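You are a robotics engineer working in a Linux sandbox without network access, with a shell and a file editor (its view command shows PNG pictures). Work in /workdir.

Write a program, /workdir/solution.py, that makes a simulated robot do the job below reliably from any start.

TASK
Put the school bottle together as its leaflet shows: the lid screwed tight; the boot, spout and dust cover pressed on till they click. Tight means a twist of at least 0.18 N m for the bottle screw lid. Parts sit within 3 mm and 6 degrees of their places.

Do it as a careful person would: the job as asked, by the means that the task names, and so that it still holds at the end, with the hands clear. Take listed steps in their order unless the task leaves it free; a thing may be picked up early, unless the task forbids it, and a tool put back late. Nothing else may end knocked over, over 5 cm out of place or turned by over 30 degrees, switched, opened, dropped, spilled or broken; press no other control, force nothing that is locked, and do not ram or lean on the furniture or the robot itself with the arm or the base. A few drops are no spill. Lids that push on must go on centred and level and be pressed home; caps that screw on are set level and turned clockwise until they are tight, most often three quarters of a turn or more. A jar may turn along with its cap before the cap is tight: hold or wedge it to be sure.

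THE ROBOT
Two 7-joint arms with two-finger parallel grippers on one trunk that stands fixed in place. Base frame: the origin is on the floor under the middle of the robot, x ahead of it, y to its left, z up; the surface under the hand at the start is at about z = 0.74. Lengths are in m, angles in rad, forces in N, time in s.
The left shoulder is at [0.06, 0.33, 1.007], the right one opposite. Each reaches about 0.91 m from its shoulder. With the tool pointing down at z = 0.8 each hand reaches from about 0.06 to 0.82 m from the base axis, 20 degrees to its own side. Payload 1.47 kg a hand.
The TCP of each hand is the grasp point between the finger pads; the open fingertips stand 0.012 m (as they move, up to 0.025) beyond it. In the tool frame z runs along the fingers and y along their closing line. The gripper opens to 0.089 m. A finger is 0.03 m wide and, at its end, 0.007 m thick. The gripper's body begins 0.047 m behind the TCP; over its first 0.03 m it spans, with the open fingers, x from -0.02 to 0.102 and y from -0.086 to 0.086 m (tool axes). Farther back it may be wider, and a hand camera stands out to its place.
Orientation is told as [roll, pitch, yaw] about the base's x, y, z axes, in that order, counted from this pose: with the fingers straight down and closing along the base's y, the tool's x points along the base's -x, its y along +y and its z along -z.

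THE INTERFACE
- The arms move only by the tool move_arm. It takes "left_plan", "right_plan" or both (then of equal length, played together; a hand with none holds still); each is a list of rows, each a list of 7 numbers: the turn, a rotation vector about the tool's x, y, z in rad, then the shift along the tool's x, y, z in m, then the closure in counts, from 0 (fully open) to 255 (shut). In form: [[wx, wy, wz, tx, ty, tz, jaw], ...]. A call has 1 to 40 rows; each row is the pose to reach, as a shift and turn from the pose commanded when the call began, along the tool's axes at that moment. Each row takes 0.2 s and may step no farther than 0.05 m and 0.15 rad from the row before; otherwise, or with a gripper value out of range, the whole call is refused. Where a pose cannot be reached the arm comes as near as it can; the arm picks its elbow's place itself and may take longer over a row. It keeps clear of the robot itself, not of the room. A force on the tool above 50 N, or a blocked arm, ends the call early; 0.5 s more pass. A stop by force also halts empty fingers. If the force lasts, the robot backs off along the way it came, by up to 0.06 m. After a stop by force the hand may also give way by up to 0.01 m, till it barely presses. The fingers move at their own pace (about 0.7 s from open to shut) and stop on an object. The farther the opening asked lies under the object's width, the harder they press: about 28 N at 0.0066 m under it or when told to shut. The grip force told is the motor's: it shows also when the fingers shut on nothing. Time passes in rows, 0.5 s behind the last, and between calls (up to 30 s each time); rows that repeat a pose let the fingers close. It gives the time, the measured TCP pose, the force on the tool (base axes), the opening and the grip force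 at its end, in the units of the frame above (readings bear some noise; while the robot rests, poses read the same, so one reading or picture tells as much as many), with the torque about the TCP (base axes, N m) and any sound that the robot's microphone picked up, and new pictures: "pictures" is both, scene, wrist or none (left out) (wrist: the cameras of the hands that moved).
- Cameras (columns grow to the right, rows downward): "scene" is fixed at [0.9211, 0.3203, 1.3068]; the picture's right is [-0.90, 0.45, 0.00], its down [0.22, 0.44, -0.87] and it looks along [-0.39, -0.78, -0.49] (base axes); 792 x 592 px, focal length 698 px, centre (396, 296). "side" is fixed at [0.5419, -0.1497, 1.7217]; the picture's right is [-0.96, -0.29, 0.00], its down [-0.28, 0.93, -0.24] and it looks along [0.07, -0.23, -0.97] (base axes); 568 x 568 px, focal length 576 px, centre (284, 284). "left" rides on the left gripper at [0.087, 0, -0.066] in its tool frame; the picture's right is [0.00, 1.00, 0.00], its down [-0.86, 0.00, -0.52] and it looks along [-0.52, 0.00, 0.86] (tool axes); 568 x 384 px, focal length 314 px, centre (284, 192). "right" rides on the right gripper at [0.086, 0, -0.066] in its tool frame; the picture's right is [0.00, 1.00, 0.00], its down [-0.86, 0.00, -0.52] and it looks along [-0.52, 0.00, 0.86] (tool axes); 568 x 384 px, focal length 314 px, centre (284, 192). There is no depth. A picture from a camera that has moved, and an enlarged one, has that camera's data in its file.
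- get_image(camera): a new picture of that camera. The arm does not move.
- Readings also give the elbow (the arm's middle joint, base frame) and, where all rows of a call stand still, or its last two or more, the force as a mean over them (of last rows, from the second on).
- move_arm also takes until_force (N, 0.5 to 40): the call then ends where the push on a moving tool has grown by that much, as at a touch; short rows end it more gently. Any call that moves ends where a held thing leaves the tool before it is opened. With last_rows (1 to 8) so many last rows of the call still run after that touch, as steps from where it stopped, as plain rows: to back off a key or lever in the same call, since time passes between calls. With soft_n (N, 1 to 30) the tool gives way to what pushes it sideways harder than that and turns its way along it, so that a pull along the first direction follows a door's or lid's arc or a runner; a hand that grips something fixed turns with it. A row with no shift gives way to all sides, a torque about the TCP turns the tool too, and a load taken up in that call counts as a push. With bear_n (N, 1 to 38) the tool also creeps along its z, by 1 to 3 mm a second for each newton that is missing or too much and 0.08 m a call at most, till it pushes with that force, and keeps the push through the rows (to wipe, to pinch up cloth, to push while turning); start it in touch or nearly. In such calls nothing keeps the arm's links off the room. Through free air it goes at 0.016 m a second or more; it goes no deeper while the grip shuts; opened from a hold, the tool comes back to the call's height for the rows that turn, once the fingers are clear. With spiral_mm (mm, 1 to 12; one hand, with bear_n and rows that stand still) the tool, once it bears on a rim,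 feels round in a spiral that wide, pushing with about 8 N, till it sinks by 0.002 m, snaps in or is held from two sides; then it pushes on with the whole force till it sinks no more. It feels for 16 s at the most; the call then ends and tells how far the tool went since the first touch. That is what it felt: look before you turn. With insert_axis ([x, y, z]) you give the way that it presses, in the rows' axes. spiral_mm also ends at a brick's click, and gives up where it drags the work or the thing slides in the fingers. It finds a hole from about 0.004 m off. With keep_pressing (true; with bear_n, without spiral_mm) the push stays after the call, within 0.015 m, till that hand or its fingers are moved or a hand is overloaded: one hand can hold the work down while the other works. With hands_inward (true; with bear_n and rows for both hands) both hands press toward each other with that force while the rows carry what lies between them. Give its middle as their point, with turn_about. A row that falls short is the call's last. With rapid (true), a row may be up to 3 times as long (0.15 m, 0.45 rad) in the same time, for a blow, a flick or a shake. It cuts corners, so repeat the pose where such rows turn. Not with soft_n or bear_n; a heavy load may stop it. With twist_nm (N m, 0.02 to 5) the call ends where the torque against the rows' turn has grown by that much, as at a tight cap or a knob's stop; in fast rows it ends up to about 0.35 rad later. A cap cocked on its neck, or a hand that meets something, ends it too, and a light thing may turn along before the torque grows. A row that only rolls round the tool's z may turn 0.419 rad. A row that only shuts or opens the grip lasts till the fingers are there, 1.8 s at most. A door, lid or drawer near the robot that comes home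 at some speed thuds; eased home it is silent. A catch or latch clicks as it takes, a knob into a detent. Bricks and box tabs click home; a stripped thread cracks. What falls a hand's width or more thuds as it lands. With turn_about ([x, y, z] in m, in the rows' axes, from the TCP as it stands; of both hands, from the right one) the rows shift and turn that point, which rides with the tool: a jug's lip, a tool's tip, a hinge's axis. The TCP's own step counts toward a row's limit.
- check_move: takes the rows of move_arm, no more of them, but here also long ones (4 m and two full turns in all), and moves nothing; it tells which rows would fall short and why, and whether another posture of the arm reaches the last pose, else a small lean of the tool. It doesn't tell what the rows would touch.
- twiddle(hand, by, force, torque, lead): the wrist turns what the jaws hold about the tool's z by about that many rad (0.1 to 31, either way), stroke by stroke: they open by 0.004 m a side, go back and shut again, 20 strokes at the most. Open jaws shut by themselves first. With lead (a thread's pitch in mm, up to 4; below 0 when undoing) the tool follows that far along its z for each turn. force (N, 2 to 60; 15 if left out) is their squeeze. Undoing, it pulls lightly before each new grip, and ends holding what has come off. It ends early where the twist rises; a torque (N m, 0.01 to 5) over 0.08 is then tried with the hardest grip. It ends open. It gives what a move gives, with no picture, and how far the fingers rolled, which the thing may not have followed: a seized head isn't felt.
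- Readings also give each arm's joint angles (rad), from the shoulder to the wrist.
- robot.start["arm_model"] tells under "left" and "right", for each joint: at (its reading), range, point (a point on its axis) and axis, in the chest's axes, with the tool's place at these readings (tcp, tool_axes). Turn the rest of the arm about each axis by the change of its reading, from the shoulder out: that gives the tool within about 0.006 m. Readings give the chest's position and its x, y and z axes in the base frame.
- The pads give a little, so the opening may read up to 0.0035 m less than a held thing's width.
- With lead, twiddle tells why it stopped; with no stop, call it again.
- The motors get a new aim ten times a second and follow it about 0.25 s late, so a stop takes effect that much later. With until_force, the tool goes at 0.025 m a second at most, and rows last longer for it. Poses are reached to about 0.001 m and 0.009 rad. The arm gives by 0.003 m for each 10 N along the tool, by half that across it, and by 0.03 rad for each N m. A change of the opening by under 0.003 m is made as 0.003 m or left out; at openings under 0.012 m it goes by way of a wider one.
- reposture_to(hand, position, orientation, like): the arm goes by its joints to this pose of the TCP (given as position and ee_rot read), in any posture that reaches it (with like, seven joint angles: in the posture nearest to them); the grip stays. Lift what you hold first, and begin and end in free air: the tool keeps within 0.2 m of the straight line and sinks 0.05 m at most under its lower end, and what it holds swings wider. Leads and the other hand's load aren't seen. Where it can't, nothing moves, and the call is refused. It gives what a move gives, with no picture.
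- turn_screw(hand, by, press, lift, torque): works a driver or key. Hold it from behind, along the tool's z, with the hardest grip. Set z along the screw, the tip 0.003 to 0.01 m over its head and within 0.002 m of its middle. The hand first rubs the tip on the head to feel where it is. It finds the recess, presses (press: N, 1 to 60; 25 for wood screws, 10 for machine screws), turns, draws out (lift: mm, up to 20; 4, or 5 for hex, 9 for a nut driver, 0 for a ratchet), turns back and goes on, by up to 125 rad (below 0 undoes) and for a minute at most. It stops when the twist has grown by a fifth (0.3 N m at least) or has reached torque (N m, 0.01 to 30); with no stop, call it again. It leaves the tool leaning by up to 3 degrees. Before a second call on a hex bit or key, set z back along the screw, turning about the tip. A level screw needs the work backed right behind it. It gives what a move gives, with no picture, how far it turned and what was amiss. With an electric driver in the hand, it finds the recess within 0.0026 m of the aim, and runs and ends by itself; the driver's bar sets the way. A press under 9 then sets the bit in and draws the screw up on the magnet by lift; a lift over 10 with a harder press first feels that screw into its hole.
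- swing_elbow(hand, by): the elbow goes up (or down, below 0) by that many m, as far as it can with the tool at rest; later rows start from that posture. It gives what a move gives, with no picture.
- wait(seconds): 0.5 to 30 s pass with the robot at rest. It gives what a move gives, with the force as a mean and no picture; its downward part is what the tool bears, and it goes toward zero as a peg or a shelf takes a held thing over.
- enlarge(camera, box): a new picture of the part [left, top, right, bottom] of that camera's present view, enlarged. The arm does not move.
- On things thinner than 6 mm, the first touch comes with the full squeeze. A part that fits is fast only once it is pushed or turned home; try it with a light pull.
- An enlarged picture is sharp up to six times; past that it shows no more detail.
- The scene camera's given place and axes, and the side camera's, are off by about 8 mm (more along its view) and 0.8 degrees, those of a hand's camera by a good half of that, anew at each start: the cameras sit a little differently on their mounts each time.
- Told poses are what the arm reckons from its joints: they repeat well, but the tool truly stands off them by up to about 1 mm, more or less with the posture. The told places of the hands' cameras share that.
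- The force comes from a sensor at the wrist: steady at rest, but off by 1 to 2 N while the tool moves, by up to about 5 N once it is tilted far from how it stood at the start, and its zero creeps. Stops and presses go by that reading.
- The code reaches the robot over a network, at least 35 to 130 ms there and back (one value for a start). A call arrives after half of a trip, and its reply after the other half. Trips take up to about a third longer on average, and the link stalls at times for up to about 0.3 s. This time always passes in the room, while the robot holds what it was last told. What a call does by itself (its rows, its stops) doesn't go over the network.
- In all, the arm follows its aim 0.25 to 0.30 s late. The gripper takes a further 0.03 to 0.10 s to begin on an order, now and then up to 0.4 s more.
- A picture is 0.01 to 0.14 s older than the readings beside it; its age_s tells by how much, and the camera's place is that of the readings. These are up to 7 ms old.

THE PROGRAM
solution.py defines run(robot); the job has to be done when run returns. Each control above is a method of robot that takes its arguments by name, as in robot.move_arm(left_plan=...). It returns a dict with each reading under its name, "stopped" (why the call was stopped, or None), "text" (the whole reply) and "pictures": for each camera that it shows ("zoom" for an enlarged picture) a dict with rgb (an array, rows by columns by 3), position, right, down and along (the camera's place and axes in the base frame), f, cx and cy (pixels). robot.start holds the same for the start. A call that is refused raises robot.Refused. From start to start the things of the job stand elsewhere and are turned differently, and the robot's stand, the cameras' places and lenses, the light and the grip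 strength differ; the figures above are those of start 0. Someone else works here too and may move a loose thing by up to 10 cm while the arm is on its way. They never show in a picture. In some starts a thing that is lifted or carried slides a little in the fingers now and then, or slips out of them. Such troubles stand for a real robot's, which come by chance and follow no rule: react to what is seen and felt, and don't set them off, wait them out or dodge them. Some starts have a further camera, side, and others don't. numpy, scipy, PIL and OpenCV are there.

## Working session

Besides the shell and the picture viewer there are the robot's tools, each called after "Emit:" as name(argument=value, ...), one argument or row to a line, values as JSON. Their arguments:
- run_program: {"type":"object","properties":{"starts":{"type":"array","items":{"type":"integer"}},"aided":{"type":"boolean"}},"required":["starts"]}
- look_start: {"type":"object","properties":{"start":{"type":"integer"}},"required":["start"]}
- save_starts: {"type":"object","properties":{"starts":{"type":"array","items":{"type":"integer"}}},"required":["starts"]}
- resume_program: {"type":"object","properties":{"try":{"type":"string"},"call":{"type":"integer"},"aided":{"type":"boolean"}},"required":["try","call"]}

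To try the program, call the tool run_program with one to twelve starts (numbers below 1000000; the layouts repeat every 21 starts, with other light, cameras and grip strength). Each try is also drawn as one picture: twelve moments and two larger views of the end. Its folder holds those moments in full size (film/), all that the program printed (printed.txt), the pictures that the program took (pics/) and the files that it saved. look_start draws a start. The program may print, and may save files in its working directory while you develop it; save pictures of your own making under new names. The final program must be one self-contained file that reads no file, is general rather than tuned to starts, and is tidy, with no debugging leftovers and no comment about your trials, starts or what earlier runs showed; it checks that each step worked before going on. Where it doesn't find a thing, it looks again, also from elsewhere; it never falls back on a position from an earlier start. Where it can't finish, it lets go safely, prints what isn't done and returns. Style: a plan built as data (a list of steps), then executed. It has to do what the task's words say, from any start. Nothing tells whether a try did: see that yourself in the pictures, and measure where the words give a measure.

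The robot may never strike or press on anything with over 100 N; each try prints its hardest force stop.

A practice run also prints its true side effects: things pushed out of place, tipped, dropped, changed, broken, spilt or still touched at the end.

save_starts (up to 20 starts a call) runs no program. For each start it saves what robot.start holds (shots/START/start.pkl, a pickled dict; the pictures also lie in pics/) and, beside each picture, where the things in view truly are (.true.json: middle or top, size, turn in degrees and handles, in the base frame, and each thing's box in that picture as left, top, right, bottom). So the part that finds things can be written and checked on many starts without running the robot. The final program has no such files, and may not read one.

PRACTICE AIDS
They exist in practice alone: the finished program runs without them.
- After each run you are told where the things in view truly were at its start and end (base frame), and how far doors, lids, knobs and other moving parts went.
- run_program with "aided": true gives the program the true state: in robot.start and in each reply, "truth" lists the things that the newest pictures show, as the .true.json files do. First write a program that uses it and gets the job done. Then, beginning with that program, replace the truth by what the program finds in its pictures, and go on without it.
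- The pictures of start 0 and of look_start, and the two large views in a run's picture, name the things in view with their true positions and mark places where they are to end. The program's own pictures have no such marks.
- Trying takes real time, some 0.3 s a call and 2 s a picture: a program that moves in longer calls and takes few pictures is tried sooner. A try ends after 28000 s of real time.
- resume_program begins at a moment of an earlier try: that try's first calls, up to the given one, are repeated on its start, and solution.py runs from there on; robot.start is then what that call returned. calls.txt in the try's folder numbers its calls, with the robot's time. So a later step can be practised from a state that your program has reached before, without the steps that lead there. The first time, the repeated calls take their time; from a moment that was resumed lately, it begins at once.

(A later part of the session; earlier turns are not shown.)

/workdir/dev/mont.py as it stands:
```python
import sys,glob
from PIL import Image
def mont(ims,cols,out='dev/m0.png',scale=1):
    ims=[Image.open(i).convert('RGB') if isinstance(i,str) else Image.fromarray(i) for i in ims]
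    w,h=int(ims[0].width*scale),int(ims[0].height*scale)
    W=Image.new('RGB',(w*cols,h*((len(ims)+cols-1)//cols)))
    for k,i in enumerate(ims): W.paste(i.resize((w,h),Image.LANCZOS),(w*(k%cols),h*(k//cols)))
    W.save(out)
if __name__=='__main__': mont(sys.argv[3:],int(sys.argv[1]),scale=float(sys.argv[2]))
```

Emit:
run_program(
  starts=[60033,60034,60021,60025,60031,60026,60022,60029,60019,60036,60027,60038],
)

```text
start 60033: the program ran to its end; ended at 1287 s after 690 calls; force stops 0; side effects: none; picture: runs/080_start60033/film.png
truly, at the start (base frame, m): bottle boot middle [0.666, -0.389, 0.755], turned -139.0 degrees; grip band middle [0.663, -0.521, 0.751], turned -57.0 degrees; carry loop middle [0.437, -0.446, 0.744], turned -137.0 degrees; fruit basket insert middle [0.779, -0.366, 0.771], turned -6.0 degrees; school bottle middle [0.889, -0.255, 0.813], turned -131.0 degrees; bottle screw lid middle [0.557, -0.488, 0.755], turned -127.0 degrees; drinking spout middle [0.542, -0.272, 0.752], turned -168.0 degrees; dust cover middle [0.686, -0.285, 0.757], turned -115.0 degrees; green felt marker middle [0.302, -0.588, 0.748], turned -41.0 degrees; pink felt marker middle [0.338, -0.624, 0.748], turned -48.0 degrees; red felt marker middle [0.383, -0.668, 0.748], turned -43.0 degrees; blue felt marker middle [0.419, -0.705, 0.748], turned -49.0 degrees; yellow marker cap middle [0.238, -0.691, 0.759], turned -45.0 degrees; purple marker cap middle [0.194, -0.648, 0.759], turned -45.0 degrees; pink marker cap middle [0.198, -0.731, 0.759], turned -45.0 degrees; red marker cap middle [0.154, -0.687, 0.759], turned -45.0 degrees
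truly, at the end (base frame, m): bottle boot middle [0.637, -0.178, 0.755], turned -156.0 degrees; grip band middle [0.637, -0.178, 0.825], turned -39.0 degrees; carry loop middle [0.63, -0.187, 0.873], turned -128.0 degrees; fruit basket insert middle [0.637, -0.178, 0.862], turned 1.0 degrees; school bottle middle [0.637, -0.178, 0.818], turned -38.0 degrees; bottle screw lid middle [0.637, -0.178, 0.895], turned -78.0 degrees; drinking spout middle [0.637, -0.178, 0.914], turned -85.0 degrees; dust cover middle [0.637, -0.178, 0.914], turned 6.0 degrees; green felt marker middle [0.302, -0.588, 0.748], turned -41.0 degrees; packed supply bin middle [0.673, 0.43, 0.906], turned -51.0 degrees; pink felt marker middle [0.338, -0.624, 0.748], turned -48.0 degrees; red felt marker middle [0.383, -0.668, 0.748], turned -43.0 degrees; backpack middle [0.632, 0.379, 0.796], turned 135.0 degrees
check the camera against the boot: the views of the boot do not agree
check the camera against the boot: the views of the boot do not agree
check the camera against the boot: the views of the boot do not agree
check the camera against the boot: the views of the boot do not agree
check the camera against the boot: the views of the boot do not agree
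check the camera against the boot: the views of the boot do not agree
slide the grip band down the bottle: the grip band has slipped out of the fingers
done

start 60034: the program ran to its end; ended at 716 s after 442 calls; force stops 0; side effects: none; picture: runs/080_start60034/film.png
truly, at the start (base frame, m): bottle boot middle [0.672, -0.385, 0.755], turned -124.0 degrees; grip band middle [0.612, -0.476, 0.751], turned -52.0 degrees; carry loop middle [0.491, -0.362, 0.744], turned -139.0 degrees; fruit basket insert middle [0.698, -0.291, 0.771], turned -82.0 degrees; school bottle middle [0.866, -0.23, 0.813], turned -135.0 degrees; bottle screw lid middle [0.503, -0.496, 0.755], turned -139.0 degrees; drinking spout middle [0.612, -0.224, 0.752], turned -127.0 degrees; dust cover middle [0.585, -0.325, 0.757], turned -164.0 degrees; green felt marker middle [0.302, -0.588, 0.748], turned -41.0 degrees; pink felt marker middle [0.338, -0.624, 0.748], turned -48.0 degrees; red felt marker middle [0.383, -0.668, 0.748], turned -43.0 degrees; blue felt marker middle [0.419, -0.705, 0.748], turned -49.0 degrees; school bottle leaflet middle [0.742, -0.659, 0.873], turned -130.0 degrees; yellow marker cap middle [0.238, -0.691, 0.759], turned -45.0 degrees; purple marker cap middle [0.194, -0.648, 0.759], turned -45.0 degrees
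truly, at the end (base frame, m): bottle boot middle [0.39, -0.424, 0.755], turned -160.0 degrees; grip band middle [0.39, -0.424, 0.825], turned -55.0 degrees; carry loop middle [0.38, -0.429, 0.873], turned -153.0 degrees; fruit basket insert middle [0.39, -0.423, 0.862], turned -54.0 degrees; school bottle middle [0.39, -0.424, 0.817], turned -61.0 degrees; bottle screw lid middle [0.39, -0.424, 0.895], turned -116.0 degrees; drinking spout middle [0.39, -0.424, 0.914], turned -73.0 degrees; dust cover middle [0.39, -0.424, 0.914], turned 179.0 degrees; green felt marker middle [0.302, -0.588, 0.748], turned -41.0 degrees; packed supply bin middle [0.673, 0.43, 0.906], turned -51.0 degrees; pink felt marker middle [0.338, -0.624, 0.748], turned -48.0 degrees; red felt marker middle [0.383, -0.668, 0.748], turned -43.0 degrees; backpack middle [0.632, 0.379, 0.796], turned 135.0 degrees
done

start 60021: the program ran to its end; ended at 694 s after 439 calls; force stops 0; side effects: none; picture: runs/080_start60021/film.png
truly, at the start (base frame, m): bottle boot middle [0.702, -0.393, 0.755], turned -102.0 degrees; grip band middle [0.569, -0.544, 0.751], turned -15.0 degrees; carry loop middle [0.463, -0.421, 0.744], turned -127.0 degrees; fruit basket insert middle [0.773, -0.277, 0.771], turned -55.0 degrees; school bottle middle [0.864, -0.217, 0.813], turned -163.0 degrees; bottle screw lid middle [0.613, -0.429, 0.755], turned -138.0 degrees; drinking spout middle [0.697, -0.246, 0.752], turned -122.0 degrees; dust cover middle [0.508, -0.314, 0.757], turned -152.0 degrees; green felt marker middle [0.302, -0.588, 0.748], turned -41.0 degrees; pink felt marker middle [0.338, -0.624, 0.748], turned -48.0 degrees; red felt marker middle [0.383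, -0.668, 0.748], turned -43.0 degrees; blue felt marker middle [0.419, -0.705, 0.748], turned -49.0 degrees; yellow marker cap middle [0.238, -0.691, 0.759], turned -45.0 degrees; purple marker cap middle [0.194, -0.648, 0.759], turned -45.0 degrees
truly, at the end (base frame, m): bottle boot middle [0.602, -0.222, 0.755], turned -123.0 degrees; grip band middle [0.602, -0.223, 0.825], turned 24.0 degrees; carry loop middle [0.593, -0.23, 0.873], turned -135.0 degrees; fruit basket insert middle [0.603, -0.222, 0.862], turned -23.0 degrees; school bottle middle [0.602, -0.222, 0.818], turned -114.0 degrees; bottle screw lid middle [0.602, -0.222, 0.895], turned -51.0 degrees; drinking spout middle [0.602, -0.222, 0.914], turned -54.0 degrees; dust cover middle [0.602, -0.222, 0.914], turned -140.0 degrees; green felt marker middle [0.302, -0.588, 0.748], turned -41.0 degrees; packed supply bin middle [0.673, 0.43, 0.906], turned -51.0 degrees; pink felt marker middle [0.338, -0.624, 0.748], turned -48.0 degrees; red felt marker middle [0.383, -0.668, 0.748], turned -43.0 degrees; backpack middle [0.632, 0.379, 0.796], turned 135.0 degrees
done

start 60025: the program ran to its end; ended at 808 s after 472 calls; force stops 0; side effects: none; picture: runs/080_start60025/film.png
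truly, at the start (base frame, m): bottle boot middle [0.665, -0.422, 0.755], turned -137.0 degrees; grip band middle [0.683, -0.56, 0.751], turned -8.0 degrees; carry loop middle [0.461, -0.488, 0.744], turned -95.0 degrees; fruit basket insert middle [0.74, -0.461, 0.771], turned -46.0 degrees; school bottle middle [0.841, -0.266, 0.813], turned -165.0 degrees; bottle screw lid middle [0.563, -0.435, 0.755], turned -148.0 degrees; drinking spout middle [0.548, -0.264, 0.752], turned -99.0 degrees; dust cover middle [0.61, -0.3, 0.757], turned -116.0 degrees; green felt marker middle [0.302, -0.588, 0.748], turned -41.0 degrees; pink felt marker middle [0.338, -0.624, 0.748], turned -48.0 degrees; red felt marker middle [0.383, -0.668, 0.748], turned -43.0 degrees; blue felt marker middle [0.419, -0.705, 0.748], turned -49.0 degrees; yellow marker cap middle [0.238, -0.691, 0.759], turned -45.0 degrees; purple marker cap middle [0.194, -0.648, 0.759], turned -45.0 degrees
truly, at the end (base frame, m): bottle boot middle [0.643, -0.186, 0.755], turned -69.0 degrees; grip band middle [0.643, -0.187, 0.825], turned 20.0 degrees; carry loop middle [0.636, -0.195, 0.873], turned -125.0 degrees; fruit basket insert middle [0.643, -0.185, 0.862], turned 22.0 degrees; school bottle middle [0.643, -0.186, 0.818], turned -63.0 degrees; bottle screw lid middle [0.643, -0.186, 0.895], turned -57.0 degrees; drinking spout middle [0.643, -0.186, 0.914], turned -23.0 degrees; dust cover middle [0.643, -0.186, 0.914], turned -105.0 degrees; green felt marker middle [0.302, -0.588, 0.748], turned -41.0 degrees; packed supply bin middle [0.673, 0.43, 0.906], turned -51.0 degrees; pink felt marker middle [0.338, -0.624, 0.748], turned -48.0 degrees; red felt marker middle [0.383, -0.668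, 0.748], turned -43.0 degrees; backpack middle [0.632, 0.379, 0.796], turned 135.0 degrees
lay the carry loop round the neck: the carry loop has slipped out of the fingers
done

start 60031: the program ran to its end; ended at 1488 s after 727 calls; force stops 0; side effects: kid cover on the floor; picture: runs/080_start60031/film.png
truly, at the start (base frame, m): bottle boot middle [0.627, -0.39, 0.755], turned -149.0 degrees; grip band middle [0.525, -0.532, 0.751], turned -40.0 degrees; carry loop middle [0.496, -0.372, 0.744], turned -129.0 degrees; fruit basket insert middle [0.679, -0.339, 0.771], turned -39.0 degrees; school bottle middle [0.817, -0.241, 0.813], turned -101.0 degrees; bottle screw lid middle [0.56, -0.444, 0.755], turned -155.0 degrees; drinking spout middle [0.741, -0.313, 0.752], turned -139.0 degrees; dust cover middle [0.589, -0.252, 0.757], turned -148.0 degrees; green felt marker middle [0.302, -0.588, 0.748], turned -41.0 degrees; pink felt marker middle [0.338, -0.624, 0.748], turned -48.0 degrees; red felt marker middle [0.383, -0.668, 0.748], turned -43.0 degrees; blue felt marker middle [0.419, -0.705, 0.748], turned -49.0 degrees; purple marker cap middle [0.194, -0.648, 0.759], turned -45.0 degrees; yellow marker cap middle [0.238, -0.691, 0.759], turned -45.0 degrees
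truly, at the end (base frame, m): bottle boot middle [0.389, -0.422, 0.755], turned -165.0 degrees; grip band middle [0.389, -0.422, 0.825], turned -23.0 degrees; carry loop middle [0.378, -0.427, 0.873], turned -156.0 degrees; fruit basket insert middle [0.388, -0.422, 0.862], turned -9.0 degrees; school bottle middle [0.389, -0.422, 0.818], turned -43.0 degrees; bottle screw lid middle [0.389, -0.422, 0.895], turned 115.0 degrees; drinking spout middle [0.389, -0.422, 0.914], turned -59.0 degrees; dust cover middle [0.341, 0.119, 0.017], turned 145.0 degrees; green felt marker middle [0.302, -0.588, 0.748], turned -41.0 degrees; packed supply bin middle [0.673, 0.43, 0.906], turned -51.0 degrees; pink felt marker middle [0.338, -0.624, 0.748], turned -48.0 degrees; red felt marker middle [0.383, -0.668, 0.748], turned -43.0 degrees; backpack middle [0.632, 0.379, 0.796], turned 135.0 degrees
hang the fruit basket in the mouth: the lid is not where it was
set the dust cover over the spout: the dust cover has slipped out of the fingers
set the dust cover over the spout: the dust cover is not where it was
set the dust cover over the spout: the dust cover is not where it was
set the dust cover over the spout: the dust cover is not where it was
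set the dust cover over the spout: no way to take the fallen dust cover
set the dust cover over the spout: the hand met something on its way
set the dust cover over the spout: no way to take the fallen dust cover
set the dust cover over the spout: the dust cover is not where it was
not done: set the dust cover over the spout; press the dust cover home; take the hands clear

start 60026: the program ran to its end; ended at 734 s after 478 calls; force stops 0; side effects: none; picture: runs/080_start60026/film.png
truly, at the start (base frame, m): bottle boot middle [0.626, -0.382, 0.755], turned -126.0 degrees; grip band middle [0.625, -0.564, 0.751], turned -64.0 degrees; carry loop middle [0.43, -0.38, 0.744], turned -137.0 degrees; fruit basket insert middle [0.777, -0.405, 0.771], turned -72.0 degrees; school bottle middle [0.764, -0.208, 0.813], turned -154.0 degrees; bottle screw lid middle [0.667, -0.461, 0.755], turned -125.0 degrees; drinking spout middle [0.781, -0.289, 0.752], turned -113.0 degrees; dust cover middle [0.71, -0.325, 0.757], turned -122.0 degrees; green felt marker middle [0.302, -0.588, 0.748], turned -41.0 degrees; pink felt marker middle [0.338, -0.624, 0.748], turned -48.0 degrees; red felt marker middle [0.382, -0.669, 0.748], turned -43.0 degrees; blue felt marker middle [0.419, -0.705, 0.748], turned -49.0 degrees; yellow marker cap middle [0.238, -0.692, 0.759], turned -45.0 degrees; purple marker cap middle [0.194, -0.648, 0.759], turned -45.0 degrees
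truly, at the end (base frame, m): bottle boot middle [0.576, -0.306, 0.755], turned -141.0 degrees; grip band middle [0.576, -0.307, 0.825], turned -39.0 degrees; carry loop middle [0.568, -0.315, 0.873], turned -131.0 degrees; fruit basket insert middle [0.577, -0.307, 0.862], turned -62.0 degrees; school bottle middle [0.576, -0.306, 0.818], turned -165.0 degrees; bottle screw lid middle [0.576, -0.306, 0.895], turned -114.0 degrees; drinking spout middle [0.576, -0.306, 0.914], turned -112.0 degrees; dust cover middle [0.576, -0.306, 0.914], turned -117.0 degrees; green felt marker middle [0.302, -0.588, 0.748], turned -41.0 degrees; packed supply bin middle [0.673, 0.43, 0.906], turned -51.0 degrees; pink felt marker middle [0.338, -0.624, 0.748], turned -48.0 degrees; red felt marker middle [0.382, -0.669, 0.748], turned -43.0 degrees; backpack middle [0.632, 0.379, 0.796], turned 135.0 degrees
done

start 60022: the program ran to its end; ended at 851 s after 517 calls; force stops 0; side effects: none; picture: runs/080_start60022/film.png
truly, at the start (base frame, m): bottle boot middle [0.638, -0.386, 0.755], turned -122.0 degrees; grip band middle [0.558, -0.552, 0.751], turned -66.0 degrees; carry loop middle [0.452, -0.471, 0.744], turned -145.0 degrees; fruit basket insert middle [0.698, -0.271, 0.771], turned -61.0 degrees; school bottle middle [0.747, -0.152, 0.813], turned -116.0 degrees; bottle screw lid middle [0.552, -0.434, 0.755], turned -120.0 degrees; drinking spout middle [0.514, -0.258, 0.752], turned -111.0 degrees; dust cover middle [0.583, -0.27, 0.757], turned -129.0 degrees; green felt marker middle [0.302, -0.588, 0.748], turned -41.0 degrees; pink felt marker middle [0.338, -0.624, 0.748], turned -48.0 degrees; red felt marker middle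 [0.382, -0.669, 0.748], turned -43.0 degrees; blue felt marker middle [0.419, -0.705, 0.748], turned -49.0 degrees; yellow marker cap middle [0.238, -0.692, 0.759], turned -45.0 degrees; pink marker cap middle [0.198, -0.731, 0.759], turned -45.0 degrees
truly, at the end (base frame, m): bottle boot middle [0.641, -0.181, 0.755], turned -89.0 degrees; grip band middle [0.642, -0.181, 0.825], turned -44.0 degrees; carry loop middle [0.635, -0.191, 0.873], turned -124.0 degrees; fruit basket insert middle [0.641, -0.18, 0.862], turned -122.0 degrees; school bottle middle [0.641, -0.181, 0.818], turned -133.0 degrees; bottle screw lid middle [0.641, -0.181, 0.895], turned 173.0 degrees; drinking spout middle [0.641, -0.181, 0.914], turned -122.0 degrees; dust cover middle [0.641, -0.181, 0.914], turned -82.0 degrees; green felt marker middle [0.302, -0.588, 0.748], turned -41.0 degrees; packed supply bin middle [0.673, 0.43, 0.906], turned -51.0 degrees; pink felt marker middle [0.338, -0.624, 0.748], turned -48.0 degrees; red felt marker middle [0.382, -0.669, 0.748], turned -43.0 degrees; backpack middle [0.632, 0.379, 0.796], turned 135.0 degrees
set the spout on the lid: the spout is not where it was
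done

start 60029: the program ran to its end; ended at 867 s after 548 calls; force stops 0; side effects: none; picture: runs/080_start60029/film.png
truly, at the start (base frame, m): bottle boot middle [0.616, -0.389, 0.755], turned -147.0 degrees; grip band middle [0.565, -0.577, 0.751], turned -17.0 degrees; carry loop middle [0.497, -0.418, 0.744], turned -86.0 degrees; fruit basket insert middle [0.766, -0.275, 0.771], turned -32.0 degrees; school bottle middle [0.687, -0.183, 0.813], turned -118.0 degrees; bottle screw lid middle [0.715, -0.471, 0.755], turned -134.0 degrees; drinking spout middle [0.631, -0.301, 0.752], turned -162.0 degrees; dust cover middle [0.704, -0.298, 0.757], turned -127.0 degrees; green felt marker middle [0.302, -0.588, 0.748], turned -41.0 degrees; pink felt marker middle [0.338, -0.624, 0.748], turned -48.0 degrees; purple marker cap middle [0.194, -0.648, 0.759], turned -45.0 degrees; red felt marker middle [0.383, -0.668, 0.748], turned -43.0 degrees; yellow marker cap middle [0.238, -0.691, 0.759], turned -45.0 degrees; blue felt marker middle [0.419, -0.705, 0.748], turned -49.0 degrees; pink marker cap middle [0.198, -0.731, 0.759], turned -45.0 degrees
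truly, at the end (base frame, m): bottle boot middle [0.503, -0.362, 0.755], turned -109.0 degrees; grip band middle [0.503, -0.362, 0.825], turned 52.0 degrees; carry loop middle [0.499, -0.372, 0.873], turned -104.0 degrees; fruit basket insert middle [0.502, -0.362, 0.862], turned -61.0 degrees; school bottle middle [0.503, -0.362, 0.818], turned -104.0 degrees; bottle screw lid middle [0.503, -0.362, 0.895], turned -108.0 degrees; drinking spout middle [0.503, -0.362, 0.914], turned -146.0 degrees; dust cover middle [0.503, -0.362, 0.914], turned -135.0 degrees; green felt marker middle [0.302, -0.588, 0.748], turned -41.0 degrees; packed supply bin middle [0.673, 0.43, 0.906], turned -51.0 degrees; pink felt marker middle [0.338, -0.624, 0.748], turned -48.0 degrees; red felt marker middle [0.383, -0.668, 0.748], turned -43.0 degrees; backpack middle [0.632, 0.379, 0.796], turned 135.0 degrees
hang the fruit basket in the mouth: the fruit basket is not where it was
done

start 60019: the program ran to its end; ended at 741 s after 477 calls; force stops 0; side effects: none; picture: runs/080_start60019/film.png
truly, at the start (base frame, m): bottle boot middle [0.612, -0.397, 0.755], turned -155.0 degrees; grip band middle [0.633, -0.585, 0.751], turned -23.0 degrees; carry loop middle [0.499, -0.345, 0.744], turned -120.0 degrees; fruit basket insert middle [0.724, -0.258, 0.771], turned -24.0 degrees; school bottle middle [0.755, -0.161, 0.813], turned -118.0 degrees; bottle screw lid middle [0.501, -0.486, 0.755], turned -133.0 degrees; drinking spout middle [0.556, -0.273, 0.752], turned -118.0 degrees; dust cover middle [0.684, -0.346, 0.757], turned -113.0 degrees; green felt marker middle [0.302, -0.588, 0.748], turned -41.0 degrees; pink felt marker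 middle [0.338, -0.624, 0.748], turned -48.0 degrees; purple marker cap middle [0.194, -0.648, 0.759], turned -45.0 degrees; red felt marker middle [0.383, -0.668, 0.748], turned -43.0 degrees; yellow marker cap middle [0.238, -0.691, 0.759], turned -45.0 degrees; blue felt marker middle [0.419, -0.705, 0.748], turned -49.0 degrees; red marker cap middle [0.154, -0.687, 0.759], turned -45.0 degrees; pink marker cap middle [0.198, -0.731, 0.759], turned -45.0 degrees
truly, at the end (base frame, m): bottle boot middle [0.391, -0.424, 0.755], turned -169.0 degrees; grip band middle [0.391, -0.424, 0.825], turned -18.0 degrees; carry loop middle [0.38, -0.429, 0.873], turned -153.0 degrees; fruit basket insert middle [0.391, -0.424, 0.862], turned -3.0 degrees; school bottle middle [0.391, -0.424, 0.818], turned -150.0 degrees; bottle screw lid middle [0.391, -0.424, 0.895], turned -111.0 degrees; drinking spout middle [0.391, -0.424, 0.914], turned -59.0 degrees; dust cover middle [0.391, -0.424, 0.914], turned -131.0 degrees; green felt marker middle [0.302, -0.588, 0.748], turned -41.0 degrees; packed supply bin middle [0.673, 0.43, 0.906], turned -51.0 degrees; pink felt marker middle [0.338, -0.624, 0.748], turned -48.0 degrees; red felt marker middle [0.383, -0.668, 0.748], turned -43.0 degrees; backpack middle [0.632, 0.379, 0.796], turned 135.0 degrees
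done

start 60036: the program ran to its end; ended at 872 s after 528 calls; force stops 0; side effects: none; picture: runs/080_start60036/film.png
truly, at the start (base frame, m): bottle boot middle [0.633, -0.437, 0.755], turned -145.0 degrees; grip band middle [0.609, -0.542, 0.751], turned -58.0 degrees; carry loop middle [0.52, -0.362, 0.744], turned -128.0 degrees; fruit basket insert middle [0.772, -0.412, 0.771], turned -12.0 degrees; school bottle middle [0.776, -0.164, 0.813], turned -157.0 degrees; bottle screw lid middle [0.532, -0.46, 0.755], turned -171.0 degrees; drinking spout middle [0.58, -0.288, 0.752], turned -161.0 degrees; dust cover middle [0.683, -0.296, 0.757], turned -148.0 degrees; green felt marker middle [0.302, -0.588, 0.748], turned -41.0 degrees; pink felt marker middle [0.338, -0.624, 0.748], turned -48.0 degrees; purple marker cap middle [0.194, -0.648, 0.759], turned -45.0 degrees; red felt marker middle [0.382, -0.669, 0.748], turned -43.0 degrees; yellow marker cap middle [0.238, -0.692, 0.759], turned -45.0 degrees; blue felt marker middle [0.419, -0.705, 0.748], turned -49.0 degrees; red marker cap middle [0.154, -0.687, 0.759], turned -45.0 degrees; pink marker cap middle [0.198, -0.731, 0.759], turned -45.0 degrees
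truly, at the end (base frame, m): bottle boot middle [0.411, -0.41, 0.755], turned -121.0 degrees; grip band middle [0.411, -0.411, 0.825], turned -21.0 degrees; carry loop middle [0.405, -0.421, 0.873], turned -126.0 degrees; fruit basket insert middle [0.411, -0.411, 0.862], turned 89.0 degrees; school bottle middle [0.411, -0.41, 0.818], turned -79.0 degrees; bottle screw lid middle [0.411, -0.41, 0.895], turned -129.0 degrees; drinking spout middle [0.411, -0.41, 0.914], turned 145.0 degrees; dust cover middle [0.411, -0.41, 0.914], turned -174.0 degrees; green felt marker middle [0.302, -0.588, 0.748], turned -41.0 degrees; packed supply bin middle [0.673, 0.43, 0.906], turned -51.0 degrees; pink felt marker middle [0.338, -0.624, 0.748], turned -48.0 degrees; red felt marker middle [0.382, -0.669, 0.748], turned -43.0 degrees; backpack middle [0.632, 0.379, 0.796], turned 135.0 degrees
set the spout on the lid: the spout is not where it was
done

start 60027: the program ran to its end; ended at 1009 s after 544 calls; force stops 0; side effects: none; picture: runs/080_start60027/film.png
truly, at the start (base frame, m): bottle boot middle [0.662, -0.44, 0.755], turned -125.0 degrees; grip band middle [0.606, -0.56, 0.751], turned -53.0 degrees; carry loop middle [0.541, -0.381, 0.744], turned -136.0 degrees; fruit basket insert middle [0.778, -0.398, 0.771], turned -71.0 degrees; school bottle middle [0.81, -0.205, 0.813], turned -152.0 degrees; bottle screw lid middle [0.513, -0.481, 0.755], turned -125.0 degrees; drinking spout middle [0.59, -0.258, 0.752], turned -106.0 degrees; dust cover middle [0.631, -0.303, 0.757], turned -148.0 degrees; green felt marker middle [0.302, -0.588, 0.748], turned -41.0 degrees; pink felt marker middle [0.338, -0.624, 0.748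], turned -48.0 degrees; red felt marker middle [0.383, -0.668, 0.748], turned -43.0 degrees; blue felt marker middle [0.419, -0.705, 0.748], turned -49.0 degrees; yellow marker cap middle [0.238, -0.691, 0.759], turned -45.0 degrees; purple marker cap middle [0.194, -0.648, 0.759], turned -45.0 degrees; pink marker cap middle [0.198, -0.731, 0.759], turned -45.0 degrees; red marker cap middle [0.154, -0.687, 0.759], turned -45.0 degrees
truly, at the end (base frame, m): bottle boot middle [0.401, -0.403, 0.755], turned -159.0 degrees; grip band middle [0.402, -0.403, 0.825], turned -40.0 degrees; carry loop middle [0.39, -0.408, 0.873], turned -157.0 degrees; fruit basket insert middle [0.402, -0.402, 0.862], turned -84.0 degrees; school bottle middle [0.401, -0.403, 0.818], turned -83.0 degrees; bottle screw lid middle [0.401, -0.403, 0.895], turned -104.0 degrees; drinking spout middle [0.401, -0.403, 0.914], turned 160.0 degrees; dust cover middle [0.401, -0.403, 0.914], turned -171.0 degrees; green felt marker middle [0.302, -0.588, 0.748], turned -41.0 degrees; packed supply bin middle [0.673, 0.43, 0.906], turned -51.0 degrees; pink felt marker middle [0.338, -0.624, 0.748], turned -48.0 degrees; red felt marker middle [0.383, -0.668, 0.748], turned -43.0 degrees; backpack middle [0.632, 0.379, 0.796], turned 135.0 degrees
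stand the boot on the clear spot: the boot has slipped out of the fingers
lay the carry loop round the neck: the carry loop is not where it was
done

start 60038: the program ran to its end; ended at 1019 s after 555 calls; force stops 0; side effects: none; picture: runs/080_start60038/film.png
truly, at the start (base frame, m): bottle boot middle [0.702, -0.401, 0.755], turned -102.0 degrees; grip band middle [0.664, -0.496, 0.751], turned -52.0 degrees; carry loop middle [0.468, -0.411, 0.744], turned -120.0 degrees; fruit basket insert middle [0.777, -0.297, 0.771], turned -79.0 degrees; school bottle middle [0.808, -0.195, 0.813], turned -106.0 degrees; bottle screw lid middle [0.543, -0.464, 0.755], turned -154.0 degrees; drinking spout middle [0.507, -0.292, 0.752], turned -157.0 degrees; dust cover middle [0.596, -0.261, 0.757], turned -169.0 degrees; green felt marker middle [0.302, -0.588, 0.748], turned -41.0 degrees; pink felt marker middle [0.338, -0.624, 0.748], turned -48.0 degrees; red felt marker middle [0.383, -0.668, 0.748], turned -43.0 degrees; purple marker cap middle [0.194, -0.648, 0.759], turned -45.0 degrees; yellow marker cap middle [0.238, -0.691, 0.759], turned -45.0 degrees; blue felt marker middle [0.419, -0.705, 0.748], turned -49.0 degrees; red marker cap middle [0.154, -0.687, 0.759], turned -45.0 degrees; pink marker cap middle [0.198, -0.731, 0.759], turned -45.0 degrees
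truly, at the end (base frame, m): bottle boot middle [0.393, -0.422, 0.755], turned -37.0 degrees; grip band middle [0.393, -0.422, 0.825], turned -6.0 degrees; carry loop middle [0.39, -0.432, 0.873], turned -104.0 degrees; fruit basket insert middle [0.393, -0.422, 0.862], turned -17.0 degrees; school bottle middle [0.393, -0.422, 0.818], turned 13.0 degrees; bottle screw lid middle [0.393, -0.422, 0.895], turned 95.0 degrees; drinking spout middle [0.393, -0.422, 0.914], turned -92.0 degrees; dust cover middle [0.392, -0.421, 0.914], turned 168.0 degrees; green felt marker middle [0.302, -0.588, 0.748], turned -41.0 degrees; packed supply bin middle [0.673, 0.43, 0.906], turned -51.0 degrees; pink felt marker middle [0.338, -0.624, 0.748], turned -48.0 degrees; red felt marker middle [0.383, -0.668, 0.748], turned -43.0 degrees; backpack middle [0.632, 0.379, 0.796], turned 135.0 degrees
set the lid on the neck: the lid is not where it was
done
```

```bash
cd /workdir; cat > dev/pm.py <<'F'
import sys,glob,cv2,numpy as np,json
sys.path.insert(0,'/workdir/dev')
from mont import mont
def pm(run,sel,cols=4,scale=.7,out='dev/m0.png'):
    fs=[f for f in sorted(glob.glob('runs/%s/pics/*.png'%run)) if not '/000' in f]
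    fs=sel(fs); ims=[]
    for f in fs:
        im=cv2.resize(cv2.imread(f)[:,:,::-1].copy(),(568,384)); cv2.putText(im,f.split('/')[-1][:-4],(5,24),0,0.9,(255,255,0),2); ims.append(im)
    mont(ims,cols,out,scale=scale)
F
ls runs/080_start60031/pics/*.png | xargs -n1 basename | sed 's/.png//;s/_right/r/;s/_zoom/z/' | tail -n 110 | tr '\n' ' '; echo; ls runs/080_start60033/pics/*.png | xargs -n1 basename | sed 's/.png//;s/_right/r/;s/_zoom/z/' | head -n 90 | tr '\n' ' '
```

```text
331z 340r 345r 346z 355r 356z 364r 365z 409r 410z 418r 419z 423r 424z 435r 436z 437z 447r 452r 453z 455r 456z 472r 473z 478r 479z 483r 484z 500r 503r 506r 509r 514r 518r 519z 523r 524z 528r 529z 538r 541r 544r 547r 552r 556r 557z 562r 563z 568r 569z 573r 582r 586r 589r 592r 597r 601r 602z 606r 607z 611r 612z 617r 621r 625r 628r 631r 635r 638r 642r 647r 651r 652z 658r 659z 665r 666z 675r 678r 681r 684r 688r 692r 693z 698r 699z 703r 704z 715r 718r 721r 724r 729r 733r 734z 738r 739z 743r 744z 752r 755r 758r 761r 766r 770r 771z 775r 776z 780r 781z 
000_left 000r 000_scene 000_side 006r 009r 013r 017r 031r 032z 033z 038r 039z 040z 057r 058z 063r 064z 069r 070z 079r 083r 086r 090r 096r 097z 101r 102z 107r 108z 114r 117r 120r 124r 129r 130z 135r 136z 140r 141z 147r 150r 153r 158r 163r 164z 169r 170z 174r 175z 182r 186r 189r 192r 197r 198z 202r 203z 208r 209z 214r 217r 221r 226r 231r 232z 236r 237z 241r 242z 247r 252r 255r 258r 263r 264z 268r 269z 273r 274z 279r 280z 284r 285z 292r 293z 294z 303r 308r 309z 
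```

View /workdir/runs/080_start60031/film.png

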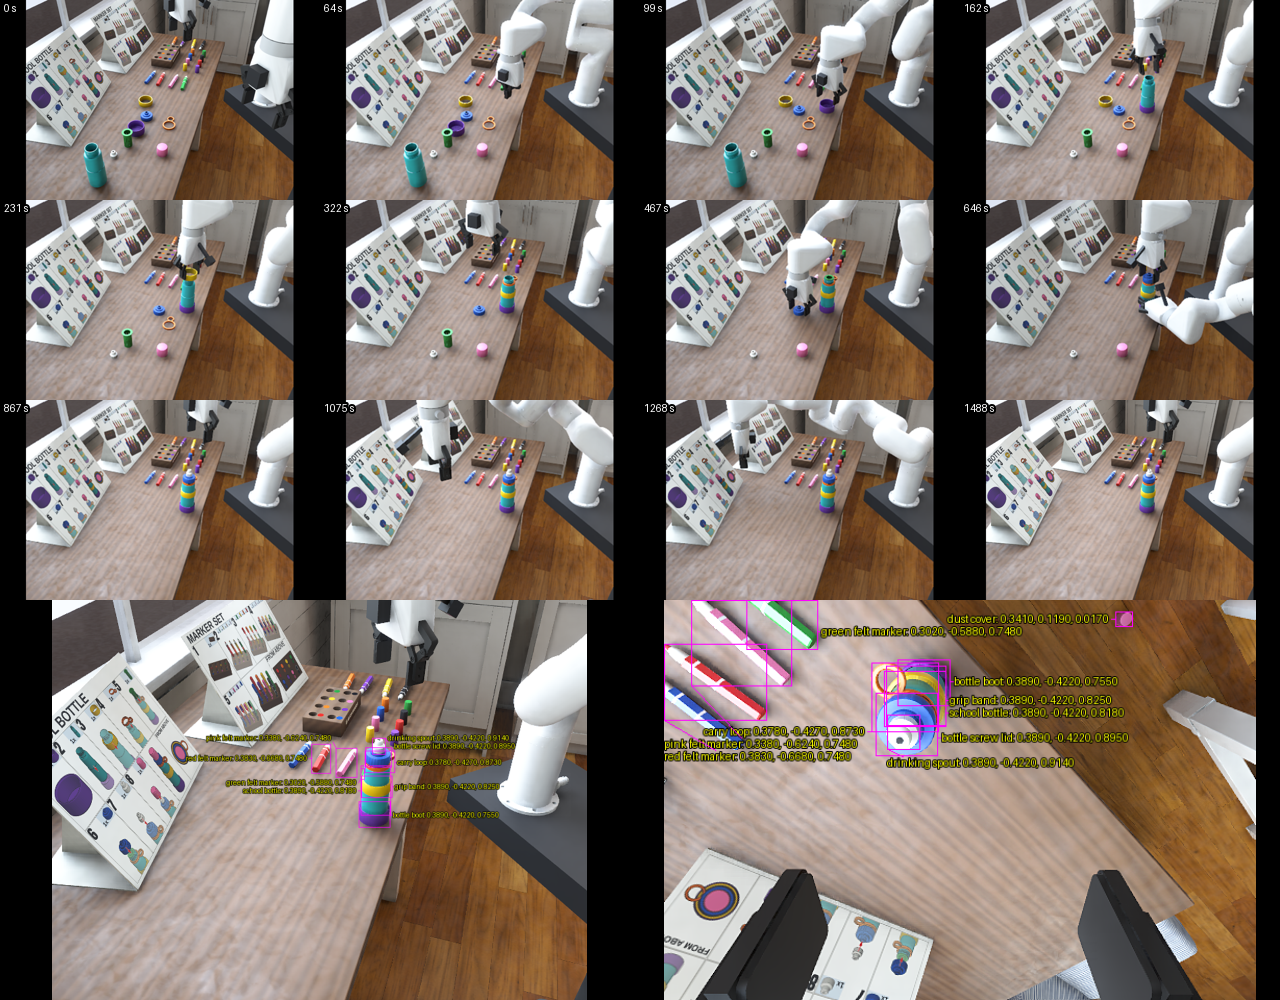

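```bash
cd /workdir; cmp solution.py dev/final_080.py && echo same; wc -l solution.py src/* ; cat runs/080_start60031/printed.txt | tail -40; echo ------; cat runs/080_start60033/printed.txt | tail -40
```

```text
same
  1737 solution.py
     7 src/00_head.py
   202 src/10_geo.py
   101 src/20_parts.py
   360 src/30_view.py
   182 src/40_arm.py
   243 src/50_bench.py
   672 src/60_job.py
  3504 total
hang the fruit basket in the mouth: the lid is not where it was
set the dust cover over the spout: the dust cover has slipped out of the fingers
set the dust cover over the spout: the dust cover is not where it was
set the dust cover over the spout: the dust cover is not where it was
set the dust cover over the spout: the dust cover is not where it was
set the dust cover over the spout: no way to take the fallen dust cover
set the dust cover over the spout: the hand met something on its way
set the dust cover over the spout: no way to take the fallen dust cover
set the dust cover over the spout: the dust cover is not where it was
not done: set the dust cover over the spout; press the dust cover home; take the hands clear
------
check the camera against the boot: the views of the boot do not agree
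check the camera against the boot: the views of the boot do not agree
check the camera against the boot: the views of the boot do not agree
check the camera against the boot: the views of the boot do not agree
check the camera against the boot: the views of the boot do not agree
check the camera against the boot: the views of the boot do not agree
slide the grip band down the bottle: the grip band has slipped out of the fingers
done
```

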